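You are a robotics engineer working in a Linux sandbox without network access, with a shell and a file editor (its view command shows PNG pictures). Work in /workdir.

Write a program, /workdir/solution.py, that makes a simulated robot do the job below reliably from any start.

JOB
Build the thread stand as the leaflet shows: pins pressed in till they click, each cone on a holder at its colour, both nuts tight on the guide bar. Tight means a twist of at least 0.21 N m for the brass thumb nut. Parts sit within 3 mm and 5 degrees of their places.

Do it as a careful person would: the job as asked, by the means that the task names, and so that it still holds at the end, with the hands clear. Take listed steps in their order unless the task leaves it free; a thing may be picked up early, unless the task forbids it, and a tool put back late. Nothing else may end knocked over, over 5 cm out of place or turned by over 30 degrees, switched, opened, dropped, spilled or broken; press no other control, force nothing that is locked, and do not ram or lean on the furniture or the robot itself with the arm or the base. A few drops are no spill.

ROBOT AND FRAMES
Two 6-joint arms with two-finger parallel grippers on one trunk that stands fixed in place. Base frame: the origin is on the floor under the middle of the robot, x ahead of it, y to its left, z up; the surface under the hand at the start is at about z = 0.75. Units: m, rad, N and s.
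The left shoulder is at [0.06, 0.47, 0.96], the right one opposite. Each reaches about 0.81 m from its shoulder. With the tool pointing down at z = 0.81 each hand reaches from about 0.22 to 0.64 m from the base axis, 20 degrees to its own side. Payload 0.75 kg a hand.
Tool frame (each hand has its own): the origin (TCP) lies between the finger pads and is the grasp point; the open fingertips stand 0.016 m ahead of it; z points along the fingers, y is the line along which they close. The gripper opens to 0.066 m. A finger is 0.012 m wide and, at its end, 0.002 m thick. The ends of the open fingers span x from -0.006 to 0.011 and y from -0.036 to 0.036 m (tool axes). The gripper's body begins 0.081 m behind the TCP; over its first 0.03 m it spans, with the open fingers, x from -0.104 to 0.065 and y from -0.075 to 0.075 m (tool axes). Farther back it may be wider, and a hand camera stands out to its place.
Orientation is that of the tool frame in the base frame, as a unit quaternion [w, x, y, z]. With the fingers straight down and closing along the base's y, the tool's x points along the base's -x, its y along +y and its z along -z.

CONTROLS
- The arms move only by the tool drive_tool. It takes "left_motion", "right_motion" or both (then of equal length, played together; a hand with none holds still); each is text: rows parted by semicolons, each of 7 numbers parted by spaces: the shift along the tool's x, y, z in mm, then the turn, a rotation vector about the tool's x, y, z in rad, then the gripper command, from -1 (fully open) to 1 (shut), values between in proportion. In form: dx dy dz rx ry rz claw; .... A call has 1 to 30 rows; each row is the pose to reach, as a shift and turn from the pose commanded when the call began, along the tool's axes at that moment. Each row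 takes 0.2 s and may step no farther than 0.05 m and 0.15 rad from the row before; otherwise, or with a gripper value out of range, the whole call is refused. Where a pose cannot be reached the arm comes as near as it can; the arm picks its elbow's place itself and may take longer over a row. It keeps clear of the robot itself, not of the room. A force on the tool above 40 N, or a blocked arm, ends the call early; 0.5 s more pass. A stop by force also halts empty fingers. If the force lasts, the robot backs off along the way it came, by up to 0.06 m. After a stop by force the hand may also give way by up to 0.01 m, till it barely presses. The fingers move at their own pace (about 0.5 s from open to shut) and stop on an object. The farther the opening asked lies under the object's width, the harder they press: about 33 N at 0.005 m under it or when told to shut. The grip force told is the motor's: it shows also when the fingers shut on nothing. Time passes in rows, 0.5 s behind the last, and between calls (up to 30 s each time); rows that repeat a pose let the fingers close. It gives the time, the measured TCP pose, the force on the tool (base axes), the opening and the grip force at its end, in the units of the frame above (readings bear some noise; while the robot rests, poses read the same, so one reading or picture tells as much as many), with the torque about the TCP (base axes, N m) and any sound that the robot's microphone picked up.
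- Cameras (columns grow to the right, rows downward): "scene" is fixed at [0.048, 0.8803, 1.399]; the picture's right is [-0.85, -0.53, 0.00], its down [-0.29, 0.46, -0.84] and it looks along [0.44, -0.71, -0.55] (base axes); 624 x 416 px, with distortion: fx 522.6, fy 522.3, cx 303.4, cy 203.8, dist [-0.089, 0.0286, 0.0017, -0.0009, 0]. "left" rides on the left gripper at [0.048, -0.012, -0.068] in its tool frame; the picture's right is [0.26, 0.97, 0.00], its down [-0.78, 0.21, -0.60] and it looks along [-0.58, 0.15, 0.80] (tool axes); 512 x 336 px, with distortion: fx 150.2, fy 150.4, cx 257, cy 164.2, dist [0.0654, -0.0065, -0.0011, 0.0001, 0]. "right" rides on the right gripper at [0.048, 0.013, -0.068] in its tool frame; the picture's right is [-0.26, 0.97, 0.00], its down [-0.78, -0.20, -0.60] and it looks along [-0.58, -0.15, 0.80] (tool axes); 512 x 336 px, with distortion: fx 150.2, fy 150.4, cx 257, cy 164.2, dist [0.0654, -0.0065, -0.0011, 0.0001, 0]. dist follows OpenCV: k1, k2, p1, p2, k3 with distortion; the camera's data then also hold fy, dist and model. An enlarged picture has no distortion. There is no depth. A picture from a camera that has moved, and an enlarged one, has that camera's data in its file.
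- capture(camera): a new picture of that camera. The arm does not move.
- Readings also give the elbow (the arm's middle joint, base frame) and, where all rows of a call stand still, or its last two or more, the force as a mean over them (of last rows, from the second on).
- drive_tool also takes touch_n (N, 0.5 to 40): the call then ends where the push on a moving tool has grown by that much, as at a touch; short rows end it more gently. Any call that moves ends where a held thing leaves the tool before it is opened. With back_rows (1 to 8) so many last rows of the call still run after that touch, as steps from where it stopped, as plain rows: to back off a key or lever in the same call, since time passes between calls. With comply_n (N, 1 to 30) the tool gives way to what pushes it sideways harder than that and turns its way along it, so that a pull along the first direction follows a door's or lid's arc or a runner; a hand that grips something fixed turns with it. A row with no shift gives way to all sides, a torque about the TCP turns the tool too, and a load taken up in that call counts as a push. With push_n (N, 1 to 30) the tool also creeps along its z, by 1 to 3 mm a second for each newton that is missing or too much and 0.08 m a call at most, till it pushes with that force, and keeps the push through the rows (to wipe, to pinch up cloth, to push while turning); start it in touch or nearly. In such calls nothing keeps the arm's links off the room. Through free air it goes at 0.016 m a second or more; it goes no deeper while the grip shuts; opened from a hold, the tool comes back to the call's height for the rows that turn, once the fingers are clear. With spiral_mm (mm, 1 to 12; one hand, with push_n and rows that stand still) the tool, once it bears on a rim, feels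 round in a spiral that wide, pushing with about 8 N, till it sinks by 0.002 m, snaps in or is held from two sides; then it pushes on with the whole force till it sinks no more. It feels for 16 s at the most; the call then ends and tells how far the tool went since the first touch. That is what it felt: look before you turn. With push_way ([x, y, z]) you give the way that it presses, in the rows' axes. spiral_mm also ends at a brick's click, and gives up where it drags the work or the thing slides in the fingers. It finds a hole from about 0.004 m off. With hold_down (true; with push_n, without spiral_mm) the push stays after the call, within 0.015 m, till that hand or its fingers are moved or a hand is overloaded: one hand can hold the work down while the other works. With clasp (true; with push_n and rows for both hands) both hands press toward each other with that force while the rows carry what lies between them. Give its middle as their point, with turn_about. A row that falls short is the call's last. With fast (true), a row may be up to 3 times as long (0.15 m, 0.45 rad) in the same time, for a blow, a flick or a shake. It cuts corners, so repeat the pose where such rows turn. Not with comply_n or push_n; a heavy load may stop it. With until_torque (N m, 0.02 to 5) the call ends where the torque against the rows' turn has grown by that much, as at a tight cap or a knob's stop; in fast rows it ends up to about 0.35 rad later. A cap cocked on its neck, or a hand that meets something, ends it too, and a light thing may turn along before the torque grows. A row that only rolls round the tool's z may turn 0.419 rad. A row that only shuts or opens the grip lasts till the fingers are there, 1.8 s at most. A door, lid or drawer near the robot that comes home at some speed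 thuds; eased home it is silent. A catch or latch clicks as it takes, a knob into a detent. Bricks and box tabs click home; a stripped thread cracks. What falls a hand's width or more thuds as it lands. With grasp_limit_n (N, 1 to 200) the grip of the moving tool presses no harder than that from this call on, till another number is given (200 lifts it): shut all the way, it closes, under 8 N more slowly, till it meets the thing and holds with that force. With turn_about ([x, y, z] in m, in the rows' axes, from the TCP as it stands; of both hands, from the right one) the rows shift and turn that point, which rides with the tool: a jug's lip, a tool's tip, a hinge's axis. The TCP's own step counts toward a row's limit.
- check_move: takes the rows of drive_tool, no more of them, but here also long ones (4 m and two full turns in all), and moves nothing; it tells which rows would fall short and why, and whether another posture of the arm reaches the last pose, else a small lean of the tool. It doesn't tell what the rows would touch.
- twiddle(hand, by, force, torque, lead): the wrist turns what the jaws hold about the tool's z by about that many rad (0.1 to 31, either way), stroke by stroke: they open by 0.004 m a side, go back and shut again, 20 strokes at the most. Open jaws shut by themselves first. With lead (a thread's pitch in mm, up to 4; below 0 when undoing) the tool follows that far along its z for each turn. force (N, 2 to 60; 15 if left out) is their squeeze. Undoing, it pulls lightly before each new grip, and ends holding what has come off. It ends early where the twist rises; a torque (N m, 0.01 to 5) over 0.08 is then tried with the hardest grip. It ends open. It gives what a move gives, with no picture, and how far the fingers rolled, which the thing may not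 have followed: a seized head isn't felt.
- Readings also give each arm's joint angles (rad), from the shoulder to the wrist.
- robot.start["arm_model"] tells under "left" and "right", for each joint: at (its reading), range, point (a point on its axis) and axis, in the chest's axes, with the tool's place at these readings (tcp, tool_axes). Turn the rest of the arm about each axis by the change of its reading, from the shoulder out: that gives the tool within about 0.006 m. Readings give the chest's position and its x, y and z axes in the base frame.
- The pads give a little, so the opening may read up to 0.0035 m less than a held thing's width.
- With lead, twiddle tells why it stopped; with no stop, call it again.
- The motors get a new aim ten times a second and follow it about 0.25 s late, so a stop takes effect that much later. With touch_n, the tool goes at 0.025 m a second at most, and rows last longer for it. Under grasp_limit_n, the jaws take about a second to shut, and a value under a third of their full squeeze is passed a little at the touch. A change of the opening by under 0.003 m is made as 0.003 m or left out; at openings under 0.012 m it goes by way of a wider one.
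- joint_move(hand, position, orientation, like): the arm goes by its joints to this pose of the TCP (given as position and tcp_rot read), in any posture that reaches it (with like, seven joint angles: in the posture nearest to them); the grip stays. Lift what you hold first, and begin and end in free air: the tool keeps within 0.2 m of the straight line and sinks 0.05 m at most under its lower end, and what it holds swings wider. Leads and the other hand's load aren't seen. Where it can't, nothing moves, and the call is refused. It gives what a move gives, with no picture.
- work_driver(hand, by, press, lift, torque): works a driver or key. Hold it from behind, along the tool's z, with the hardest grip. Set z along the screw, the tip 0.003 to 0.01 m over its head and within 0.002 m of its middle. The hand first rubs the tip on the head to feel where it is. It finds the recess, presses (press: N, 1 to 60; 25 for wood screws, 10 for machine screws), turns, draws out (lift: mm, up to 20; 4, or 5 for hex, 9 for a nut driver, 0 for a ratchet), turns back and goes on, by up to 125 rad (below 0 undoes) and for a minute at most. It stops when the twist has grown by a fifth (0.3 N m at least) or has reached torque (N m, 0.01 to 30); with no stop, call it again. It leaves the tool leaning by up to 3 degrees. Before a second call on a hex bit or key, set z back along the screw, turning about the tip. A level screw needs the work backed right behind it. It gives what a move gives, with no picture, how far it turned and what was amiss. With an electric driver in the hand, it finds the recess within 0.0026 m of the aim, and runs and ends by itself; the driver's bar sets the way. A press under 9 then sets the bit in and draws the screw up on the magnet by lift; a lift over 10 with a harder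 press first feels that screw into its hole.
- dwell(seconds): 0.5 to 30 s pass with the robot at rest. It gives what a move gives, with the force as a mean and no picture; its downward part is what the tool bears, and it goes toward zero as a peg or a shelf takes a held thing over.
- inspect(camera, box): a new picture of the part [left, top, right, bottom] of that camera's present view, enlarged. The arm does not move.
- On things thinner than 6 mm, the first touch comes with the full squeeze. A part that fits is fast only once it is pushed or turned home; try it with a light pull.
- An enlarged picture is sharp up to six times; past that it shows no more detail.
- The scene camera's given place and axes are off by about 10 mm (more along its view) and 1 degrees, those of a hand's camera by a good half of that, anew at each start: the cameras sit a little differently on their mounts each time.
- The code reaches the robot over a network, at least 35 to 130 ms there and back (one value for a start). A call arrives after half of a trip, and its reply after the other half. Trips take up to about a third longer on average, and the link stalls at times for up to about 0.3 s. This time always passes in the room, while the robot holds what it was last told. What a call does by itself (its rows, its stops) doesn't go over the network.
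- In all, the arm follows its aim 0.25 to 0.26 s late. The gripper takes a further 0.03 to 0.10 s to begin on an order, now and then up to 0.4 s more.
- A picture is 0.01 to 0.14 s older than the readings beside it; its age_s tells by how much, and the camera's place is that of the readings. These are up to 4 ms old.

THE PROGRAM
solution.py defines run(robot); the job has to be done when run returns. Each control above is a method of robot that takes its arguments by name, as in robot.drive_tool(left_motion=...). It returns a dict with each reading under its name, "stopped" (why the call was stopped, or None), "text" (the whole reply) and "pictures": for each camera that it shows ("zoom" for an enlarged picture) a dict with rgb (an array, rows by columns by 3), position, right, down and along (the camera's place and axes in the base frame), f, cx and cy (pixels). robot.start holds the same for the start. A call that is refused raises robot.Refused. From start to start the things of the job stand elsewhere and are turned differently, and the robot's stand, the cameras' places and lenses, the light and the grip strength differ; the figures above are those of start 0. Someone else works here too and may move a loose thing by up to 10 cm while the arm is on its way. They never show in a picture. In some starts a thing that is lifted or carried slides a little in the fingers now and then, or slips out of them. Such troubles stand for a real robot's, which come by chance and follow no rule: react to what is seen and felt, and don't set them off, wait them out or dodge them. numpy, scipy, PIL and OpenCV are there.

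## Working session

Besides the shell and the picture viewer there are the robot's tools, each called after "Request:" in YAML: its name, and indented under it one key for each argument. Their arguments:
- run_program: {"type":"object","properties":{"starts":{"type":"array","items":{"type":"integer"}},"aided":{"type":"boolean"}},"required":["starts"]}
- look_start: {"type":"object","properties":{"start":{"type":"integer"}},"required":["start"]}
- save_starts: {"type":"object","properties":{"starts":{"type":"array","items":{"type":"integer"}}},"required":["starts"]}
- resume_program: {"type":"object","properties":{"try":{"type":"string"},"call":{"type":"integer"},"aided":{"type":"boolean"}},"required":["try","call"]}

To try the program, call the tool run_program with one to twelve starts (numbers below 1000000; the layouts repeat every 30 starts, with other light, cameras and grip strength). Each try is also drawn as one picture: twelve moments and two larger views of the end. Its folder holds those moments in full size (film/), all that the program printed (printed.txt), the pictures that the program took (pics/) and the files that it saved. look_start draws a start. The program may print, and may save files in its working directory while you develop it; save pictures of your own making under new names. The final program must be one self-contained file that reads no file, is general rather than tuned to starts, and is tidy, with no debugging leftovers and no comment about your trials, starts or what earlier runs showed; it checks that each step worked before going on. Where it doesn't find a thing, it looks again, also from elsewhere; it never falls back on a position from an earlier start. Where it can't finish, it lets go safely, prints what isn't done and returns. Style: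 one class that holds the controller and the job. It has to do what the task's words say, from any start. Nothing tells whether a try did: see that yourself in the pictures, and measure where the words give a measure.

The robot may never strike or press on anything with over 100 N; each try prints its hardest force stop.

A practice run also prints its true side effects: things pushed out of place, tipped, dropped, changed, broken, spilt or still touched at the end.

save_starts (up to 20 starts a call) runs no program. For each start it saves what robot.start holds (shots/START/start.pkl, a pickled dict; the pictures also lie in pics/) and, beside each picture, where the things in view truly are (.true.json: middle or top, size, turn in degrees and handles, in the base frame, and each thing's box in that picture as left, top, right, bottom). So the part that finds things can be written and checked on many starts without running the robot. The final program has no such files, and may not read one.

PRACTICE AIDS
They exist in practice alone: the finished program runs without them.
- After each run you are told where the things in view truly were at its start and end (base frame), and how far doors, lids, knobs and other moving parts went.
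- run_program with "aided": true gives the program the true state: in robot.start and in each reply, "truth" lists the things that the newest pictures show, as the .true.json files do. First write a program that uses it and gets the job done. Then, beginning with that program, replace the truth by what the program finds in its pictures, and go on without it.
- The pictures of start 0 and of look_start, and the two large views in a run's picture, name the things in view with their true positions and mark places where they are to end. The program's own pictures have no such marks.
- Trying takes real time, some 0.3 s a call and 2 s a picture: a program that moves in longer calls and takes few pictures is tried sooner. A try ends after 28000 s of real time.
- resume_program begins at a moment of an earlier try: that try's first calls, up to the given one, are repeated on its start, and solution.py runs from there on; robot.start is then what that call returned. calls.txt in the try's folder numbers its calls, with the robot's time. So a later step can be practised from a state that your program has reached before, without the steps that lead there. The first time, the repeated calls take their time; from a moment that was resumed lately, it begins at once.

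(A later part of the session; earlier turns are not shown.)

```bash
cd /workdir && ls && ls src dev && wc -l src/* && cat mk.sh && cat src/a1_head.py
```

```text
__pycache__
dev
mk.sh
pics
runs
shots
solution.py
src
start0
truth.txt
v
dev:
__pycache__
_all.py
e1.py
e10.py
e11.py
e12.py
e13.py
e14.py
e15.py
e2.py
e3.py
e4.py
e5.py
e6.py
e7.py
e8.py
e9.py
f1.py
f2.py
f3.py
f4.py
f5.py
f6.py
fitarm.py
fitbase.py
fitfr.py
kin0.py
lay.py
lib0.py
m1.py
m2.py
m3.py
m4.py
mont.py
off.py
pr.sh
refit.py
shapefit.py
show.py
t_common.py
t_run.py
true18.pkl
vis0.py

src:
a1_head.py
a2_shapes.py
a3_space.py
b_arm.py
c_plan.py
d_handle.py
e_base.py
  228 src/a1_head.py
  216 src/a2_shapes.py
   67 src/a3_space.py
  197 src/b_arm.py
  190 src/c_plan.py
  207 src/d_handle.py
   38 src/e_base.py
 1143 total
#!/bin/bash
# usage: mk.sh dev/eN.py
cd /workdir; cat $(ls src/*.py | grep -v '/z') dev/t_common.py $1 dev/t_run.py > solution.py; python3 -m py_compile solution.py
"""Builds the thread stand of the leaflet with two arms, guided by the hand cameras.

Poses are 4 x 4 matrices in the robot's base frame, lengths are in metres.
"""
from itertools import product
from types import SimpleNamespace

import cv2
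import numpy as np
from scipy import ndimage
from scipy.optimize import least_squares
from scipy.spatial.distance import cdist
from scipy.spatial.transform import Rotation

HANDS = ("left", "right")
TABLE = 0.75
UP = np.array([0.0, 0.0, 1.0])
DOWN = np.diag([-1.0, 1.0, -1.0])
OPEN = 0.066

# The arms: readings of the six real joints, and how far each trails its aim
# (rad per N m of weight; rad of friction; rad of friction per N m).
JOINTS = [0, 1, 3, 4, 5, 6]
SAG = np.array([0, 2.55, 2.6, 18, 10, 0]) / 1000
FRICTION = np.array([2.5, 3.2, 3.2, 3.0, 3.6, 3.3]) / 1000
LOAD_FRICTION = np.array([0, 1.5, 1.6, 5, 6, 0]) / 1000
UPPER_ARM, FOREARM, HAND_LENGTH = 0.306, 0.3, 0.2

# Corners of a finger in the tool's frame (mm), y counted from its gripping face.
FINGER = [(x, y, z) for z, half, thick in ((17, 7.5, 4), (-20, 14, 18), (-45, 20, 39), (-62, 22, 39))
          for x in (-half, half) for y in (-0.5, thick)]

# The stand's base, in its own frame: x along it, z up from the table.
PLATE = np.array([0.155, 0.067, 0.016])
HOLES = np.array([[x, -0.013, 0.016] for x in (-0.108, -0.036, 0.036, 0.108)])
MARKS = HOLES * [1, 0, 1] + [0, -0.056, 0]
SOCKETS = np.array([[x, 0.047, 0.056] for x in (-0.135, 0.135)])

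# How each kind of part is handled. holds: heights of the grasp above its foot in mm, each with a lean
# of the fingers in degrees, the best first; spins: in how many turns it is the same; width: what the
# fingers hold; rise: the lift that frees it; depth: how far it slides into its place.
KINDS = {name: SimpleNamespace(**dict(zip("holds spins width opening rise depth".split(), row)))
         for name, *row in (
    ("pin", [(64, 20), (64, 10), (64, 30), (60, 38), (55, 46), (48, 55)], 24, 0.012, 0.032, 0.04, 0.010),
    ("holder", [(34, lean) for lean in (5, -5, 15, 25, 35, 45)], 24, 0.034, 0.056, 0.03, 0.070),
    ("cone", [(84, lean) for lean in (5, -5, 15, 25, 35, 45, 55)], 24, 0.044, 0.062, 0.03, 0.066),
    ("mast", [(137, 15), (138, 5), (132, 23), (124, 30)], 4, 0.014, 0.036, 0.055, 0.040),
    ("bar", [(12, lean) for lean in (0, 10, 20, 30, 40)], 2, 0.024, 0.036, 0.03, 0.020),
    ("nut", [(21, lean) for lean in (0, 10, 20, 30, 40)], 24, 0.027, 0.046, 0.03, 0.018),
    ("socket", [(-9, lean) for lean in (10, 0, 20, 30, 40, 48)], 4, 0.028, 0.054, 0.04, 0.0))}


def rotation(vector):
    return cv2.Rodrigues(np.array(vector, float))[0]


def rotvec(matrix):
    return Rotation.from_matrix(matrix[:3, :3]).as_rotvec()


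def pose(rot=np.eye(3), place=(0, 0, 0)):
    out = np.eye(4)
    out[:3, :3], out[:3, 3] = rot, place
    return out


def from_twist(six):
    return pose(rotation(six[3:6]), six[:3])


def to_twist(matrix):
    return np.r_[matrix[:3, 3], rotvec(matrix)]


def inverse(matrix):
    return pose(matrix[:3, :3].T, -matrix[:3, :3].T @ matrix[:3, 3])


def apply(matrix, points):
    return np.asarray(points) @ matrix[:3, :3].T + matrix[:3, 3]


def shifted(matrix, shift):
    return pose(matrix[:3, :3], matrix[:3, 3] + shift)


def flat_pose(x, y, yaw, z=TABLE):
    return pose(rotation(UP * yaw), (x, y, z))


def heading(matrix):
    return np.arctan2(matrix[1, 0], matrix[0, 0])


def wrap(angle):
    return (angle + np.pi) % (2 * np.pi) - np.pi


def unit(vector):
    return vector / (np.linalg.norm(vector, axis=-1, keepdims=True) + 1e-12)


def square_up(matrix):
    u, _, vt = np.linalg.svd(matrix)
    return u @ vt


def hand_rotation(yaw, pitch=0.0):
    """Fingers down, the camera looking towards yaw, the fingers leaning that way by pitch."""
    return rotation(UP * yaw) @ rotation([0, -pitch, 0]) @ DOWN


def blend(a, b, t):
    """The pose a share t of the way from a to b."""
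    turn = rotvec(b[:3, :3] @ a[:3, :3].T)
    return pose(rotation(turn * t) @ a[:3, :3], a[:3, 3] + t * (b[:3, 3] - a[:3, 3]))


def project(view, points, camera=None):
    """Pixels at which points show in a view."""
    local = apply(inverse(view.pose if camera is None else camera), points)
    depth = np.maximum(local[..., 2], 1e-4)
    x, y = local[..., 0] / depth, local[..., 1] / depth
    k1, k2, p1, p2 = view.dist[:4]
    r2 = np.minimum(x * x + y * y, 5)
    gain = 1 + k1 * r2 + k2 * r2 * r2
    return np.stack([view.f * (x * gain + 2 * p1 * x * y + p2 * (r2 + 2 * x * x)) + view.cx,
                     view.fy * (y * gain + p1 * (r2 + 2 * y * y) + 2 * p2 * x * y) + view.cy], -1)


def rays(view, pixels):
    lens = np.array([[view.f, 0, view.cx], [0, view.fy, view.cy], [0, 0, 1]])
    flat = cv2.undistortPointsIter(np.array(pixels, float).reshape(-1, 1, 2), lens, view.dist,
                                   None, None, (3, 30, 1e-8))[:, 0]
    return unit(np.c_[flat, np.ones(len(flat))]) @ view.pose[:3, :3].T


def on_level(view, pixels, z):
    """Where the rays through pixels meet the level z."""
    way, eye = rays(view, pixels), view.pose[:3, 3]
    return eye + way * ((z - eye[2]) / np.minimum(way[:, 2], -1e-3))[:, None]


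def in_picture(view, pixels, margin=3):
    size = np.array(view.rgb.shape[1::-1])
    return ((pixels > margin) & (pixels < size - 1 - margin)).all(-1)


def sample(image, pixels):
    grid = np.asarray(pixels, np.float32)
    single = grid.ndim == 2
    grid = np.ascontiguousarray(grid[:, None] if single else grid)
    out = cv2.remap(image, grid, None, cv2.INTER_LINEAR, borderMode=cv2.BORDER_REPLICATE)
    return out[:, 0] if single else out


def line_edge(a, b, count, margin=0.12):
    """An edge is an array of rows: a point on it and its direction there."""
    a, b = np.array(a, float), np.array(b, float)
    share = np.linspace(margin, 1 - margin, count)[:, None]
    return np.c_[a + (b - a) * share, np.tile(unit(b - a), (count, 1))]


def box_edge(centre, half, counts, sense=1, margin=0.15):
    """A level rectangle; with sense 1 its inside lies to the left, seen from above."""
    corners = np.array(centre) + np.array([[-1, -1, 0], [1, -1, 0], [1, 1, 0], [-1, 1, 0]]) * [*half[:2], 0]
    sides = [line_edge(corners[i], corners[(i + 1) % 4], counts[i % 2], margin) for i in range(4)]
    return np.vstack(sides) * [1, 1, 1, sense, sense, sense]


def ring_edge(centre, radius, count, sense=1):
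    """A level circle; with sense 1 its inside lies to the left, seen from above."""
    angle = np.arange(count) * 2 * np.pi / count
    out = np.c_[np.cos(angle), np.sin(angle), 0 * angle]
    return np.c_[np.array(centre) + radius * out, sense * np.cross(UP, out)]


def moved_edge(matrix, edge):
    return np.c_[apply(matrix, edge[:, :3]), edge[:, 3:] @ matrix[:3, :3].T]


def edge_pixels(view, edge, camera=None):
    """An edge's pixels, and its normals there, which point to its left."""
    pixels = project(view, edge[:, :3], camera)
    along = unit(project(view, edge[:, :3] + 1e-4 * edge[:, 3:], camera) - pixels)
    return pixels, np.c_[along[:, 1], -along[:, 0]]


def find_steps(image, pixels, normals, reach):
    """The steepest rise of the image along each normal (of a colour image: its steepest change)."""
    offsets = np.arange(-reach - 2, reach + 2.01, 0.5)
    along = np.c_[-normals[:, 1], normals[:, 0]]
    grid = pixels[:, None] + normals[:, None] * offsets[None, :, None]
    profile = sum(sample(image, grid + k * along[:, None]) for k in (-1, 0, 1)) / 3
    slope = 2 * ndimage.gaussian_filter1d(profile, 1.6, axis=1, order=1)
    if slope.ndim == 3:
        slope = np.linalg.norm(slope, axis=2)
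    peak = np.zeros(slope.shape, bool)
    peak[:, 4:-4] = (slope[:, 4:-4] >= slope[:, 3:-5]) & (slope[:, 4:-4] >= slope[:, 5:-3])
    score = np.maximum(slope, 0) * peak * np.exp(-0.5 * (offsets / reach) ** 2)
    best = np.clip(score.argmax(1), 1, len(offsets) - 2)
    row = np.arange(len(pixels))
    before, top, after = slope[row, best - 1], slope[row, best], slope[row, best + 1]
    strength = top * (score[row, best] > 0)
    fine = np.clip(0.25 * (before - after) / np.minimum(before - 2 * top + after, -1e-6), -0.5, 0.5)
    return pixels + normals * (offsets[best] + fine)[:, None], strength


def base_edges():
    """The edges of the base, with its light faces to their left."""
    edges = [box_edge((0, 0, PLATE[2]), PLATE, (30, 14), margin=0.04)]
    edges += [box_edge(mark, (0.01985, 0.00685), (6, 4), -1) for mark in MARKS]
    edges += [ring_edge(hole, 0.0036, 16, -1) for hole in HOLES]
    for socket in SOCKETS:
        edges += [box_edge(socket, (0.014, 0.014), (7, 7)), box_edge(socket, (0.0073, 0.0073), (5, 5), -1)]
    return np.vstack(edges)


BASE_EDGES = base_edges()


class Unfinished(Exception):
    """A step of the job could not be done."""


class Setback(Unfinished):
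    """A step went wrong in a way that another try may put right."""
```

```bash
cd /workdir && cat src/a2_shapes.py src/a3_space.py
```

```text
# -------------------------------------------------------------------- shapes of the parts

def make_shape(profile, rings=(), spacing=0.004):
    """A solid from its sections (z, half width, squareness[, half length]) in mm, foot first.

    rings are circles (x, z, radius, facing up or down) on its flat faces.
    """
    table = np.array([(*row, row[1])[:4] if len(row) > 2 else (*row, 0, row[1]) for row in profile], float)
    z, half_y, square, half_x = (table * [0.001, 0.001, 1, 0.001]).T
    angle = np.arange(32) * np.pi / 16
    circle = np.c_[np.cos(angle), np.sin(angle)]
    outline = np.where(square[:, None, None] > 0, circle / np.abs(circle).max(1)[:, None], circle)
    grid = np.dstack([outline * np.c_[half_x, half_y][:, None], np.tile(z[:, None], 32)])
    ahead = np.roll(grid, -1, 1)
    faces = unit(np.cross(ahead[:-1] - grid[1:], ahead[1:] - grid[:-1]))
    capped = np.concatenate([np.tile(-UP, (1, 32, 1)), faces, np.tile(UP, (1, 32, 1))])
    segments = np.vstack([np.dstack([grid, ahead, capped[:-1], capped[1:]]).reshape(-1, 12),
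                          np.dstack([grid[:-1], grid[1:], np.roll(faces, 1, 1), faces]).reshape(-1, 12)])
    edges = []
    for a, b, one, other in segments.reshape(-1, 4, 3):
        count = int(np.ceil(np.linalg.norm(b - a) / spacing))
        if count and one @ other < 0.9999:
            edge = line_edge(a, b, count, 0.5 / count)
            edges.append(np.c_[edge, np.tile(np.r_[one, other, np.linalg.norm(b - a) / count], (count, 1))])
    for x, height, radius, facing in rings:
        edge = ring_edge(np.array([x, 0, height]) / 1000, radius / 1000, 24)
        edges.append(np.c_[edge, np.tile(np.r_[facing * UP, -facing * UP * 1e-3, radius / 3800], (24, 1))])
    return SimpleNamespace(z=z + 1e-7 * np.arange(len(z)), half_x=half_x, half_y=half_y, square=square,
                           height=z[-1], edges=np.vstack(edges), grid=grid)


def inside(shape, points, skin):
    """Whether points, in the shape's frame, lie deeper in it than skin."""
    x, y, z = np.moveaxis(points, -1, 0)
    deep = np.ones(z.shape, bool)
    for level in (z - skin, z + skin):
        u = np.abs(x) / np.maximum(np.interp(level, shape.z, shape.half_x, 0, 0) - skin, 1e-9)
        v = np.abs(y) / np.maximum(np.interp(level, shape.z, shape.half_y, 0, 0) - skin, 1e-9)
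        deep &= np.where(np.interp(level, shape.z, shape.square) > 0.5, np.maximum(u, v), np.hypot(u, v)) < 1
    return deep


def visible_edges(shape, place, eye):
    """The outlines and sharp edges of a shape at a place as seen from eye, and the length of each."""
    edges = shape.edges
    sight = unit(apply(inverse(place), eye) - edges[:, :3])
    one, other = (sight * edges[:, 6:9]).sum(1) > 0, (sight * edges[:, 9:12]).sum(1) > 0
    sharp = (edges[:, 6:9] * edges[:, 9:12]).sum(1) < 0.78
    painted = np.linalg.norm(edges[:, 9:12], axis=1) < 0.5
    keep = np.where(painted, one, (one != other) | (sharp & one))
    edges, sight = edges[keep], sight[keep]
    steps = np.geomspace(0.0006, 0.12, 30)
    clear = ~inside(shape, edges[:, None, :3] + sight[:, None] * steps[:, None], 0.0002).any(1)
    return moved_edge(place, edges[clear, :6]), edges[clear, 12]


SHAPES = {
    "pin": make_shape([(0, 2.3), (1.2, 3.5), (10, 3.5), (10, 6), (75.7, 6), (80, 4)], spacing=0.002),
    "holder": make_shape([(0, 30), (4, 30), (4, 19.8), (39.5, 16.6), (43, 14)], [(0, 43, 6.45, 1), (0, 0, 6.45, -1)]),
    "cone": make_shape([(0, 26.7), (9, 24.2), (11.3, 27.3), (21, 27.2), (95.8, 18.5), (95.8, 14.9), (106, 13.8)],
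                       [(0, 106, 11.3, 1), (0, 0, 24, -1)]),
    "mast": make_shape([(0, 7, 1), (185.8, 7, 1), (185.8, 3), (204.5, 3), (206, 2.15)]),
    "bar": make_shape([(0, 12, 1, 150), (8, 12, 1, 150)],
                      [(x, 8, 4, 1) for x in (-135, 135)] + [(x, 8, 7, 1) for x in (-99, -33, 33, 99)], 0.008),
    "nut": make_shape([(0, 8), (5.2, 8), (7.6, 13.7), (16.4, 13.7), (17.5, 12.7)],
                      [(0, 17.5, 3.3, 1), (0, 0, 3.3, -1)], 0.002),
}


# -------------------------------------------------------------------- fitting shapes to pictures

def finger_mask(view):
    """The pixels that the gripper's own fingers cover."""
    mask = np.zeros(view.rgb.shape[:2], np.uint8)
    outline = np.array(FINGER) / 1000
    for side in (-1, 1):
        points = apply(view.tool, (outline + [0, view.gap / 2, 0]) * [1, side, 1])
        hull = cv2.convexHull(np.clip(project(view, points), -5000, 5000).astype(np.int32))
        cv2.fillConvexPoly(mask, hull, 1)
    return mask


def edge_distances(view):
    """For each of 8 directions, how many pixels it is to the nearest edge that runs that way."""
    if not hasattr(view, "distances"):
        smooth = cv2.GaussianBlur(view.rgb, (0, 0), 1.1)
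        gx, gy = (cv2.Sobel(smooth, cv2.CV_32F, k, 1 - k) for k in (1, 0))
        xx, yy, xy = ((a * b).sum(2) for a, b in ((gx, gx), (gy, gy), (gx, gy)))
        angle, size = 0.5 * np.arctan2(2 * xy, xx - yy), 4 * np.sqrt(xx + yy)
        floor = max(np.percentile(size, 25), 6)
        edges = cv2.Canny((size * np.cos(angle)).astype(np.int16), (size * np.sin(angle)).astype(np.int16),
                          2.5 * floor, 5 * floor, L2gradient=True) > 0
        view.noise = floor / 32
        view.distances = np.array([
            cv2.distanceTransform((~(edges & (np.cos(2 * angle - k * np.pi / 4) > 0.77))).astype(np.uint8),
                                  cv2.DIST_L2, 3) for k in range(8)])
    return view.distances


def unhidden(view, points, balls):
    """Which points a view shows, past the fingers and the balls."""
    eye, pixels = view.pose[:3, 3], project(view, points)
    if not hasattr(view, "fingers"):
        view.fingers = finger_mask(view)
    keep = in_picture(view, pixels) & (apply(inverse(view.pose), points)[:, 2] > 0.02)
    keep[keep] = view.fingers[tuple(pixels[keep, ::-1].astype(int).T)] == 0
    if len(balls):
        sight, depth = unit(points - eye), np.linalg.norm(points - eye, axis=1)
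        along = sight @ (balls[:, :3] - eye).T
        miss = ((balls[:, :3] - eye) ** 2).sum(1) - along ** 2
        keep &= ~((miss < balls[:, 3] ** 2) & (along > 0) & (along < depth[:, None] - balls[:, 3])).any(1)
    return keep


def usable_edges(view, shape, place, balls):
    """The edges of a shape that a view can show, with their weights."""
    edge, length = visible_edges(shape, place, view.pose[:3, 3])
    keep = unhidden(view, edge[:, :3], balls)
    edge, length = edge[keep], length[keep]
    ends = [project(view, edge[:, :3] + t * edge[:, 3:] * length[:, None]) for t in (0, 1)]
    return edge, np.minimum(np.linalg.norm(ends[1] - ends[0], axis=1) / 5, 1)


def fit_base(view, guess, frame, spread, reaches, balls=()):
    """The pose of the base near guess that fits a view, and the edge points that were found."""
    light, spread, x = view.rgb.min(2), np.array(spread, float), np.zeros(6)

    def placed(x):
        return frame @ from_twist(x * spread) @ inverse(frame) @ guess

    for reach in reaches:
        edge = BASE_EDGES[unhidden(view, apply(placed(x), BASE_EDGES[:, :3]), balls)]
        if len(edge) < 4:
            return SimpleNamespace(pose=guess, count=0, share=0.0)
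        pixels, normals = edge_pixels(view, moved_edge(placed(x), edge))
        found, strength = find_steps(light, pixels, normals, reach)
        miss, step = ((found - pixels) * normals).sum(1), np.zeros(6)
        slope = np.stack([((project(view, apply(placed(x + d), edge[:, :3])) - pixels) * normals).sum(1) / 0.01
                          for d in 0.01 * np.eye(6)], 1)
        for width in reach * np.geomspace(1, 0.25, 7):
            trust = (strength > 6) / (1 + ((miss - slope @ step) / width) ** 2) ** 2
            step = np.linalg.solve(slope.T @ (slope * trust[:, None]) + np.eye(6), slope.T @ (trust * miss) - x)
        x = x + step
    good = (strength > 6) & (np.abs(miss - slope @ step) < 0.5 * reach)
    return SimpleNamespace(pose=placed(x), count=good.sum(), share=good.mean(), points=edge[good, :3],
                           pixels=found[good], normals=normals[good])


def fit_shape(views, shape, guess, frame, spread, balls=(), seed=0):
    """The pose of a shape near guess that best explains the edges in the views.

    spread tells how far it may lie off, along and about the axes of frame. The result holds the
    pose, the share of the shape's edges that were found there, and how many these are.
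    """
    random, spread = np.random.default_rng(seed), np.array(spread, float)

    def placed(x):
        return frame @ from_twist(x * spread) @ inverse(frame) @ guess

    def linearised(x):
        rows = []
        for view in views:
            edge, weight = usable_edges(view, shape, placed(x), balls)
            pixels, normals = edge_pixels(view, edge)
            local = apply(inverse(placed(x)), edge[:, :3])
            slopes = [(project(view, apply(placed(x + d), local)) - pixels) / 0.01 for d in 0.01 * np.eye(6)]
            if len(edge):
                rows.append((view, pixels, normals, np.stack(slopes, -1), weight))
        return rows

    x, cloud = np.zeros(6), random.normal(size=(2400, 6)) * 1.2
    for shrink in 0.6 ** np.arange(7):
        rows, cost, total = linearised(x), np.zeros(len(cloud)), 1e-9
        for view, pixels, normals, slopes, weight in rows:
            maps = edge_distances(view)
            way = np.round(np.arctan2(normals[:, 1], normals[:, 0]) * 8 / np.pi).astype(int) % 8
            alike = np.maximum(normals @ normals.T, -normals @ normals.T) > 0.85
            weight = weight / (alike @ weight + 1) ** 0.6
            pick = np.argsort(random.random(len(weight)) / (weight + 1e-9))[:130]
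            weight, way = weight * weight.sum() / (weight[pick].sum() + 1e-9), way[pick]
            moved = (pixels[pick, :, None] + slopes[pick] @ (cloud - x).T + 0.5).astype(int)
            distance = maps[way[:, None], np.clip(moved[:, 1], 0, maps.shape[1] - 1),
                            np.clip(moved[:, 0], 0, maps.shape[2] - 1)]
            limit = np.clip(0.5 * shrink * np.sqrt((slopes ** 2).sum(2).mean()), 2.5, 14)
            cost += weight[pick] @ np.minimum(distance / limit, 1)
            total += weight[pick].sum()
        best = cloud[np.argsort(cost / total + 0.004 * (cloud ** 2).sum(1))[:40]]
        x = best[0]
        cloud = np.vstack([best, best[random.integers(0, 40, 900)] + 0.3 * shrink * random.normal(size=(900, 6))
                           + 0.3 * (best[random.integers(0, 40, 900)] - best[random.integers(0, 40, 900)])])

    share, count, doubt = 0.0, 0.0, np.eye(6)
    for reach in (3, 2, 2):
        rows = linearised(x)
        if not rows:
            break
        miss, slope, weight, strong = [], [], [], []
        for view, pixels, normals, slopes, weights in rows:
            found, strength = find_steps(view.rgb, pixels, normals, reach)
            miss.append(((found - pixels) * normals).sum(1))
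            slope.append((slopes * normals[:, :, None]).sum(1))
            weight.append(weights)
            strong.append(strength > 2.5 * view.noise)
        miss, slope, weight, strong = (np.concatenate(rows) for rows in (miss, slope, weight, strong))
        step = np.zeros(6)
        for _ in range(5):
            trust = weight * strong / (1 + ((miss - slope @ step) / (0.35 * reach)) ** 2) ** 2
            doubt = np.linalg.inv(slope.T @ (slope * trust[:, None]) + np.eye(6))
            step = doubt @ (slope.T @ (trust * miss) - x)
        x = x + step
        count = (weight * strong * (np.abs(miss - slope @ step) < 1.2)).sum()
        share = count / (weight.sum() + 1e-9)
    return SimpleNamespace(pose=placed(x), share=share, count=count, strain=np.linalg.norm(x * (spread > 0)),
                           doubt=np.sqrt(np.diag(doubt)) * spread)


# -------------------------------------------------------------------- room to move in

def column(radius, low, high, top_radius=None):
    """Balls (x, y, z, radius) that fill a column about the z axis, from mm."""
    top_radius = radius if top_radius is None else top_radius
    count = int(np.ceil((high - low) / radius)) + 1
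    z, size = np.linspace(low, high, count), np.linspace(radius, top_radius, count)
    return np.c_[0 * z, 0 * z, z, size] / 1000


def moved_balls(matrix, balls):
    return np.c_[apply(matrix, balls[:, :3]), balls[:, 3]]


BALLS = {
    "pin": column(6.5, 6, 75),
    "holder": np.vstack([column(19, 19, 27), np.c_[ring_edge((0, 0, 0.004), 0.026, 16)[:, :3], np.full(16, 0.004)]]),
    "cone": np.vstack([column(27, 24, 90, 18), np.c_[ring_edge((0, 0, 0.008), 0.02, 10)[:, :3], np.full(10, 0.008)]]),
    "mast": np.vstack([column(9.5, 9, 180), column(4, 190, 203)]),
    "bar": np.array([[x, y, 0.004, 0.007] for x in np.linspace(-0.144, 0.144, 25) for y in (-0.006, 0.006)]),
    "nut": np.array([[0, 0, 0.006, 0.012]]),
    "socket": column(18, 20, 42),
}


def gripper_boxes(gap):
    """Boxes (low corner, high corner) that enclose the gripper, in the tool's frame."""
    boxes = [(-104, -75, -111, 65, 75, -81), (-104, -50, -215, 45, 50, -111), (30, -30, -100, 65, 30, -67)]
    for low, high, half, thick in ((2, 16, 8, 7), (-12, 2, 11, 13), (-32, -12, 16, 25), (-81, -32, 24, 40)):
        inner, outer = gap * 500, gap * 500 + thick
        boxes += [(-half, inner, low, half, outer, high), (-half, -outer, low, half, -inner, high)]
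    return np.array(boxes).reshape(-1, 2, 3) / 1000


def box_distance(points, low, high):
    beyond = np.maximum(low - points, points - high)
    return np.linalg.norm(np.maximum(beyond, 0), axis=-1) + np.minimum(beyond.max(-1), 0)


def slab(place, low, high):
    """A block that stands on the table, from its corners in mm in the frame of place."""
    return SimpleNamespace(place=place, low=np.array([*low, -100]) / 1000, high=np.array(high) / 1000)


ROBOT_BODY = [slab(pose(), (-300, -600), (160, 600, 828)), slab(pose(), (-50, -570), (145, -370, 875)),
              slab(pose(), (-50, 370), (145, 570, 875))]


def slab_distance(slabs, points):
    distance = points[..., 2] - TABLE
    for block in slabs:
        distance = np.minimum(distance, box_distance(apply(inverse(block.place), points), block.low, block.high))
    return distance


def tool_angles(tool):
    """Yaw, pitch and roll of a tool; with no roll as for hand_rotation."""
    yaw, pitch, roll = Rotation.from_matrix(tool[:3, :3] @ DOWN).as_euler("ZYX")
    return np.array([yaw, -pitch, roll])


def eased(count):
    """Shares of a way, one a row, that start and end gently."""
    t = np.arange(1, count + 1) / count
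    return t - 0.7 * np.sin(2 * np.pi * t) / (2 * np.pi)
```

```bash
cd /workdir && cat src/b_arm.py src/c_plan.py
```

```text
class ThreadStandBuilder:
    """The controller of both arms, and the job."""

    def __init__(self, robot):
        self.robot = robot
        self.reading = robot.start
        self.arms = {hand: self.new_arm(hand) for hand in HANDS}
        self.base = None
        self.random = np.random.default_rng(0)
        self.parts, self.fixtures = [], []

    # ---------------------------------------------------------------- kinematics

    def new_arm(self, hand):
        start = self.robot.start
        model = start["arm_model"][hand]
        chest = pose(square_up(np.array(start["chest axes"]).T), start["chest position"])
        tool = chest @ pose(square_up(np.array(model["tool_axes"]).T), model["tcp"])
        picture = start["pictures"][hand]
        return SimpleNamespace(
            hand=hand, side=1 if hand == "left" else -1, rest_tool=tool,
            rest=np.array(model["at"])[JOINTS], limits=np.array(model["range"])[JOINTS],
            points=apply(chest, np.array(model["point"])[JOINTS]),
            axes=unit(np.array(model["axis"])[JOINTS]) @ chest[:3, :3].T,
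            nominal_mount=inverse(self.read_tool(hand)) @ self.read_camera(picture),
            mount=np.zeros(6), offsets=np.zeros(6), sense=np.zeros(6), aim=None, opening=OPEN,
            sightings=[], held=None, in_hand=None, parked=False, parking=False)

    def read_tool(self, hand):
        w, x, y, z = self.reading[hand + "_tcp_rot"]
        return pose(Rotation.from_quat([x, y, z, w]).as_matrix(), self.reading[hand + "_position"])

    @staticmethod
    def read_camera(picture):
        axes = np.array([picture["right"], picture["down"], picture["along"]]).T
        return pose(square_up(axes), picture["position"])

    @staticmethod
    def chain(arm, angles):
        """The tool's pose at these joint angles, with a point on each joint's axis, and the axes."""
        rot, place, points, axes = np.eye(3), np.zeros(3), [], []
        for point, axis, turn in zip(arm.points, arm.axes, angles - arm.rest):
            points.append(rot @ point + place)
            axes.append(rot @ axis)
            rot = rot @ rotation(axis * turn)
            place = points[-1] - rot @ point
        return pose(rot, place) @ arm.rest_tool, np.array(points), np.array(axes)

    def solve(self, arm, target, angles):
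        """The joint angles near the given ones that put the tool at target, or None."""
        for _ in range(30):
            tool, points, axes = self.chain(arm, angles)
            error = np.r_[target[:3, 3] - tool[:3, 3], rotvec(target[:3, :3] @ tool[:3, :3].T)]
            if np.abs(error).max() < 2e-6:
                return angles
            jacobian = np.c_[np.cross(axes, tool[:3, 3] - points), axes].T
            step = np.linalg.solve(jacobian.T @ jacobian + 1e-7 * np.eye(6), jacobian.T @ error)
            angles = angles + step * min(1.0, 0.5 / np.abs(step).max())
        return None

    def motor_angles(self, arm, tool=None):
        """The motors' angles, finer than they are read, from a read pose of the tool."""
        coarse = np.array(self.reading[arm.hand + "_joint angles"])[JOINTS]
        fine = self.solve(arm, self.read_tool(arm.hand) if tool is None else tool, coarse)
        return coarse if fine is None else fine

    def tool(self, arm):
        """Where the tool truly is."""
        return self.chain(arm, self.motor_angles(arm) + arm.offsets)[0]

    def lag(self, arm, angles, sense, push=0.0):
        """How far the joints rest from their aims after moving in the given senses, pushing down so hard."""
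        tool, points, axes = self.chain(arm, angles)
        weights = [(7.85, (points[1] + points[2]) / 2, 2), (7.85, (points[2] + points[4]) / 2, 3),
                   (8.83, apply(tool, (0.005, 0, -0.11)), 6), (-push, tool[:3, 3], 6)]
        torque = np.zeros(6)
        for weight, centre, joints in weights:
            torque[:joints] += (axes * np.cross(centre - points, -weight * UP)).sum(1)[:joints]
        return SAG * torque - sense * (FRICTION + LOAD_FRICTION * np.abs(torque))

    # ---------------------------------------------------------------- motion

    def call(self, control, **arguments):
        reply = getattr(self.robot, control)(**arguments)
        if "left_position" in reply:
            self.reading = reply
        return reply

    def gap(self, arm):
        return self.reading[arm.hand + "_finger_gap"]

    def force(self, arm):
        return np.array(self.reading.get(arm.hand + "_mean force") or self.reading[arm.hand + "_ft_force"])

    @staticmethod
    def rows(arm, twists, gap=None):
        claw = 1 - 2 * (arm.opening if gap is None else gap) / OPEN
        text = "; ".join(" ".join(f"{value:.5f}" for value in (*(row[:3] * 1000), *row[3:], claw)) for row in twists)
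        return {arm.hand + "_motion": text}

    def guess_aim(self, arm):
        """Estimates the pose that is commanded from where the joints have come to rest."""
        angles = self.motor_angles(arm)
        arm.aim = self.chain(arm, angles - self.lag(arm, angles, arm.sense))[0]

    def lead(self, arm, path, pushes=None):
        """The poses to command for a path of true poses, leading each joint by its sag and friction."""
        if arm.aim is None:
            self.guess_aim(arm)
        angles, sense, steps = self.motor_angles(arm), arm.sense, []
        for target, push in zip(path, np.zeros(len(path)) if pushes is None else pushes):
            solved = self.solve(arm, target, angles + arm.offsets)
            if solved is None:
                raise Setback(f"the {arm.hand} arm does not reach {np.round(target[:3, 3], 3)}")
            step = solved - arm.offsets - angles
            sense = np.clip(sense + step / 0.001, -1, 1)
            angles = angles + step
            steps.append(self.chain(arm, angles - self.lag(arm, angles, sense, push))[0])
        arm.sense = sense
        return steps

    def play(self, arms, aims, **options):
        """Commands a list of poses to each of the arms, in step."""
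        queue = list(zip(*aims))
        while queue:
            rows = [np.zeros((len(arms), 6))]
            while queue and len(rows) <= 30:
                row = np.array([to_twist(inverse(arm.aim) @ aim) for arm, aim in zip(arms, queue[0])])
                if len(rows) > 1 and np.linalg.norm(row[:, 3:], axis=1).max() > 2.8:
                    break
                parts = np.ceil((np.linalg.norm((row - rows[-1]).reshape(-1, 2, 3), axis=2) / [0.049, 0.145]).max())
                rows.append(rows[-1] + (row - rows[-1]) / max(parts, 1))
                if parts <= 1:
                    queue.pop(0)
            motions = {}
            for arm, twists in zip(arms, np.swapaxes(rows[1:], 0, 1)):
                motions.update(self.rows(arm, twists))
                arm.aim = arm.aim @ from_twist(twists[-1])
            reply = self.call("drive_tool", **motions, **options)
            if reply["stopped"] or "out of reach" in reply["text"]:
                for arm in arms:
                    arm.aim = None
                break
        return reply

    def follow(self, arm, path, pushes=None, **options):
        """Drives through true poses, one a row."""
        return self.play([arm], [self.lead(arm, path, pushes)], **options)

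    def line(self, start, target, step):
        turn = np.linalg.norm(rotvec(inverse(start) @ target))
        count = int(np.ceil(max(np.linalg.norm(target[:3, 3] - start[:3, 3]) / step, turn / 0.1) - 1e-3))
        return [blend(start, target, t) for t in eased(count + (count > 1))]

    def move(self, arm, *targets, step=0.035, **options):
        """Straight lines through the targets."""
        path = [self.tool(arm)]
        for target in targets:
            path += self.line(path[-1], target, step)
        before = self.motor_angles(arm)
        reply = self.follow(arm, path[1:] or path, **options)
        self.note_rest(arm, before)
        return reply

    def note_rest(self, arm, before):
        """After a move through free air, draws the tracked aim towards what the joints show."""
        if arm.aim is not None:
            tracked = arm.aim
            self.guess_aim(arm)
            far = np.abs(to_twist(inverse(tracked) @ arm.aim) / [1, 1, 1, 3, 3, 3]).max() > 0.008
            arm.aim = blend(tracked, arm.aim, 1.0 if far else 0.3)

    def grip(self, arm, gap, **options):
        """Opens or shuts the fingers to a gap."""
        arm.opening = gap
        return self.call("drive_tool", **self.rows(arm, [np.zeros(6)] * 3), **options)

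    # ---------------------------------------------------------------- pictures

    def camera(self, arm, angles, offsets=None, mount=None):
        offsets, mount = (arm.offsets, arm.mount) if offsets is None else (offsets, mount)
        return self.chain(arm, angles + offsets)[0] @ from_twist(mount) @ arm.nominal_mount

    def view(self, arm, box=None):
        """A picture of a hand's camera, or of a part of it enlarged, with its true pose."""
        if box is None:
            picture = self.robot.capture(camera=arm.hand)["pictures"][arm.hand]
        else:
            picture = self.robot.inspect(camera=arm.hand, box=[int(v) for v in box])["pictures"]["zoom"]
        angles = self.motor_angles(arm, self.read_camera(picture) @ inverse(arm.nominal_mount))
        return SimpleNamespace(
            rgb=picture["rgb"].astype(np.float32), f=picture["f"], fy=picture.get("fy", picture["f"]),
            cx=picture["cx"], cy=picture["cy"], dist=np.array(picture.get("dist", np.zeros(5)), float),
            angles=angles, pose=self.camera(arm, angles), tool=self.chain(arm, angles + arm.offsets)[0],
            gap=self.gap(arm), hand=arm.hand)


    # ---------------------------------------------------------------- planning

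    @staticmethod
    def posture(arm, tools):
        """For poses of the tool: how awkward each is (inf if out of reach), the elbow and the wrist."""
        fingers, closing = tools[:, :3, 2], tools[:, :3, 1]
        shoulder, wrist = arm.points[1], tools[:, :3, 3] - HAND_LENGTH * fingers
        span = np.linalg.norm(wrist - shoulder, axis=1)
        way, across = unit(wrist - shoulder), unit(np.cross(UP, wrist - shoulder))
        along = (UPPER_ARM ** 2 - FOREARM ** 2 + span ** 2) / (2 * span)
        rise = np.sqrt(np.maximum(UPPER_ARM ** 2 - along ** 2, 0))
        elbow = shoulder + way * along[:, None] + np.cross(way, across) * rise[:, None]
        forearm = unit(wrist - elbow)
        hinge = unit(np.cross(forearm, fingers))
        bend = np.arccos(np.clip((forearm * fingers).sum(1), -1, 1))
        roll = np.arccos(np.clip((hinge * across).sum(1), -1, 1))
        twist = np.arccos(np.clip((hinge * closing).sum(1), -1, 1))
        cost = (np.maximum(span - 0.55, 0) / 0.035) ** 2 + (np.maximum(0.6 - bend, 0) / 0.25) ** 2
        cost += 0.3 * roll ** 2 + 0.08 * twist ** 2 + (np.maximum(0.25 - span, 0) / 0.05) ** 2
        possible = (span < 0.592) & (span > 0.16) & (bend > 0.25) & (bend < 2.08) & (roll < 1.7) & (twist < 2.8)
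        return np.where(possible, cost, np.inf), elbow, wrist

    def balls(self, but=(), finished=False):
        """What stands about, as balls; with finished, as it will when the stand is built."""
        found = [moved_balls(shifted(self.base, apply(self.base, socket * [1, 1, 0]) - self.base[:3, 3]),
                             BALLS["socket"]) for socket in SOCKETS if self.base is not None and "base" not in but]
        for part in self.parts:
            if not any(part is other for other in but) and part.pose is not None:
                found.append(moved_balls(part.pose, BALLS[part.kind]))
        if finished:
            found += [moved_balls(place, BALLS[kind]) for kind in ("cone", "mast", "bar") for place in self.places(kind)]
        return np.vstack([np.zeros((0, 4)), *found])

    def slabs(self):
        blocks = ROBOT_BODY + self.fixtures
        if self.base is not None:
            blocks.append(slab(self.base, -1000 * PLATE[:2], 1000 * PLATE))
        return blocks

    def clearance(self, arm, tools, gap, balls, load=None):
        """How far arm, gripper and the balls of its load stay from everything, at each pose."""
        boxes, slabs = gripper_boxes(gap), self.slabs()
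        _, elbow, wrist = self.posture(arm, tools)
        corners = np.stack([boxes[:, [i, j, k], [0, 1, 2]] for i in (0, 1) for j in (0, 1) for k in (0, 1)], 1)
        corners = np.einsum("nij,mj->nmi", tools[:, :3, :3], corners.reshape(-1, 3)) + tools[:, None, :3, 3]
        room = slab_distance(slabs, corners).min(1) + 0.004
        near = np.linalg.norm(balls[None, :, :3] - tools[:, None, :3, 3], axis=2).min(0) < 0.3
        if near.any():
            local = np.einsum("nji,nmj->nmi", tools[:, :3, :3], balls[None, near, :3] - tools[:, None, :3, 3])
            for low, high in boxes:
                room = np.minimum(room, (box_distance(local, low, high) - balls[near, 3]).min(1))
        carried = np.stack([np.c_[wrist + (elbow - wrist) * t, np.full(len(tools), 0.04)]
                            for t in np.linspace(0, 1, 8)], 1)
        if load is not None:
            held = np.einsum("nij,mj->nmi", tools[:, :3, :3], load[:, :3]) + tools[:, None, :3, 3]
            carried = np.hstack([carried, np.dstack([held, np.tile(load[:, 3], (len(tools), 1))])])
        room = np.minimum(room, (slab_distance(slabs, carried[..., :3]) - carried[..., 3]).min(1))
        if len(balls):
            apart = cdist(carried[..., :3].reshape(-1, 3), balls[:, :3]) - balls[:, 3]
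            room = np.minimum(room, (apart.min(1).reshape(len(tools), -1) - carried[..., 3]).min(1))
        return room

    def raised(self, arm, tool, z):
        """The tool lifted to z, and drawn towards the shoulder as far as its reach demands."""
        lifted = shifted(tool, UP * max(z - tool[2, 3], 0))
        span = apply(lifted, (0, 0, -HAND_LENGTH)) - arm.points[1]
        limit = max(np.linalg.norm(apply(tool, (0, 0, -HAND_LENGTH)) - arm.points[1]), 0.575)
        spare = np.sqrt(max(limit ** 2 - span[2] ** 2, 0.01)) - np.linalg.norm(span[:2])
        return shifted(lifted, unit(span * [1, 1, 0]) * min(spare, 0))

    @staticmethod
    def sweep(arm, start, goal, step):
        """Poses from start to goal that swing round the shoulder and keep the wrist within its range."""
        ends = []
        for tool in (start, goal):
            wrist = apply(tool, (0, 0, -HAND_LENGTH)) - arm.points[1]
            azimuth, (yaw, pitch, roll) = np.arctan2(wrist[1], wrist[0]), tool_angles(tool)
            ends.append(np.array([azimuth, np.linalg.norm(wrist[:2]), wrist[2], wrap(yaw - azimuth), pitch, roll]))
        turn = abs(ends[1][0] + ends[1][3] - ends[0][0] - ends[0][3]) + np.abs(ends[1] - ends[0])[4:].sum()
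        count = int(np.ceil(max(np.linalg.norm(goal[:3, 3] - start[:3, 3]) / step, turn / 0.1, 1)))
        path = []
        for t in eased(count + 1):
            azimuth, radius, height, yaw, pitch, roll = ends[0] + t * (ends[1] - ends[0])
            rot = Rotation.from_euler("ZYX", [azimuth + yaw, -pitch, roll]).as_matrix() @ DOWN
            wrist = arm.points[1] + [radius * np.cos(azimuth), radius * np.sin(azimuth), height]
            path.append(pose(rot, wrist + HAND_LENGTH * rot[:, 2]))
        return path

    def route(self, arm, goal, step):
        """The lowest way to goal, up, across and down, that is clear of everything."""
        start, part = self.tool(arm), arm.held
        balls = self.balls([part])
        load = None if part is None else moved_balls(arm.in_hand, BALLS[part.kind])
        best = None
        for lift in np.arange(0, 0.36, 0.025):
            z = min(start[2, 3], goal[2, 3]) + lift
            high_start, high_goal = self.raised(arm, start, z), self.raised(arm, goal, z)
            across = self.sweep(arm, high_start, high_goal, step)
            path = np.array([start, *self.line(start, high_start, step), *across, *self.line(high_goal, goal, step)])
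            checked = np.array([blend(a, b, t) for a, b in zip(path, path[1:]) for t in (0, 0.5)] + [goal])
            room = self.clearance(arm, checked, self.gap(arm), balls, load)
            from_ends = [np.linalg.norm(checked[:, :2, 3] - end[:2, 3], axis=1) for end in (start, goal)]
            wanted = np.minimum.reduce([room[0] + 0.4 * from_ends[0] - 0.004, room[-1] + 0.4 * from_ends[1] - 0.004,
                                        np.full(len(room), 0.03)])
            lack = (wanted - room).max() + 0.01 * np.isinf(self.posture(arm, path)[0][1:-1]).mean()
            if best is None or lack < best[0] - 0.001:
                best = lack, path
            if lack <= 0:
                break
        return best

    def travel(self, arm, goal, step=0.03):
        """Goes to a pose through free air, the other arm out of the way."""
        other = self.arms[HANDS[arm.hand == "left"]]
        if other.held is None and not other.parked and not arm.parking:
            self.park(other)
        lack, path = self.route(arm, goal, step)
        if lack > 0.028:
            raise Setback(f"the {arm.hand} arm has no clear way to {np.round(goal[:3, 3], 3)}")
        before, arm.parked = self.motor_angles(arm), False
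        self.follow(arm, path[1:])
        self.note_rest(arm, before)

    def park(self, arm):
        arm.parking = True
        self.travel(arm, pose(hand_rotation(-0.3 * arm.side), (0.33, 0.42 * arm.side, 1.08)))
        arm.parked, arm.parking = True, False

    def tool_costs(self, arm, tools, gap, balls, rise):
        """What it costs to bring the tool down by rise to each of these poses."""
        above = tools.copy()
        above[:, 2, 3] += rise
        cost = np.maximum(self.posture(arm, tools)[0], self.posture(arm, above)[0])
        cost += 12 * tools[:, 2, 1] ** 2 + np.where(tools[:, 2, 2] > -0.4, np.inf, 0)
        chosen = np.flatnonzero(np.isfinite(cost))
        if len(chosen):
            room = self.clearance(arm, tools[chosen], gap, balls)
            cost[chosen] += (np.maximum(0.018 - room, 0) / 0.009) ** 2 + np.where(room < -0.006, np.inf, 0)
        return cost

    def clear_of_robot(self, arm, tool, gap):
        """Asks the robot whether it would bring the tool this near to its own body."""
        if tool[0, 3] > 0.32:
            return True
        if arm.aim is None:
            self.guess_aim(arm)
        angles, rows = self.motor_angles(arm) + arm.offsets, [np.zeros(6)]
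        way = self.sweep(arm, self.tool(arm), self.raised(arm, tool, 1.0), 0.1)
        for target in (*way[::-3][::-1], shifted(tool, (-0.004, 0, -0.004))):
            angles = self.solve(arm, target, angles)
            if angles is None:
                return False
            row = to_twist(inverse(arm.aim) @ self.chain(arm, angles - arm.offsets)[0])
            other_way = np.r_[row[:3], row[3:] - 2 * np.pi * unit(row[3:])]
            rows.append(min(row, other_way, key=lambda twist: np.linalg.norm(twist[3:] - rows[-1][3:])))
        return "robot's body" not in self.robot.check_move(**self.rows(arm, rows[1:], gap))["text"]

    def transfers(self, part, origin, goal, holds=None, hands=HANDS, finished=False):
        """For each arm and lean of the fingers, the costs of all turns at origin and at goal."""
        kind, balls, options = KINDS[part.kind], self.balls([part], finished), []
        spins = np.arange(kind.spins) * 2 * np.pi / kind.spins
        rolls = (0, -0.2, 0.2) if part.kind == "bar" else (0,)
        for hand, (height, pitch), roll in product(hands, holds or kind.holds, rolls):
            arm, lean = self.arms[hand], rotation([roll, 0, 0])
            grasps = np.array([pose(hand_rotation(spin, np.radians(pitch)) @ lean, UP * height / 1000) for spin in spins])
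            effort = ((pitch - kind.holds[0][1]) / 26) ** 2
            take = effort + self.tool_costs(arm, origin @ grasps, kind.opening, balls, kind.rise)
            if np.isfinite(take).any():
                put = self.tool_costs(arm, goal @ grasps, kind.opening, balls, kind.depth + 0.015)
                options.append(SimpleNamespace(arm=arm, grasps=grasps, spins=spins, take=take, put=put))
        return options

    def plan_transfer(self, part, origin, goal, confirm=True, **limits):
        """The cheapest way for one arm to take a part from origin to goal."""
        options = self.transfers(part, origin, goal, **limits)
        for _ in range(25 if options else 0):
            best = min(options, key=lambda option: option.take.min() + option.put.min())
            take, put = best.take.argmin(), best.put.argmin()
            cost = best.take[take] + best.put[put]
            if np.isinf(cost):
                break
            if confirm and not self.clear_of_robot(best.arm, origin @ best.grasps[take], KINDS[part.kind].opening):
                best.take[take] = np.inf
            elif confirm and not self.clear_of_robot(best.arm, goal @ best.grasps[put], KINDS[part.kind].opening):
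                best.put[put] = np.inf
            else:
                return SimpleNamespace(cost=cost, arm=best.arm, grasp=best.grasps[take],
                                       spin=best.spins[put] - best.spins[take])
        return SimpleNamespace(cost=np.inf)
```

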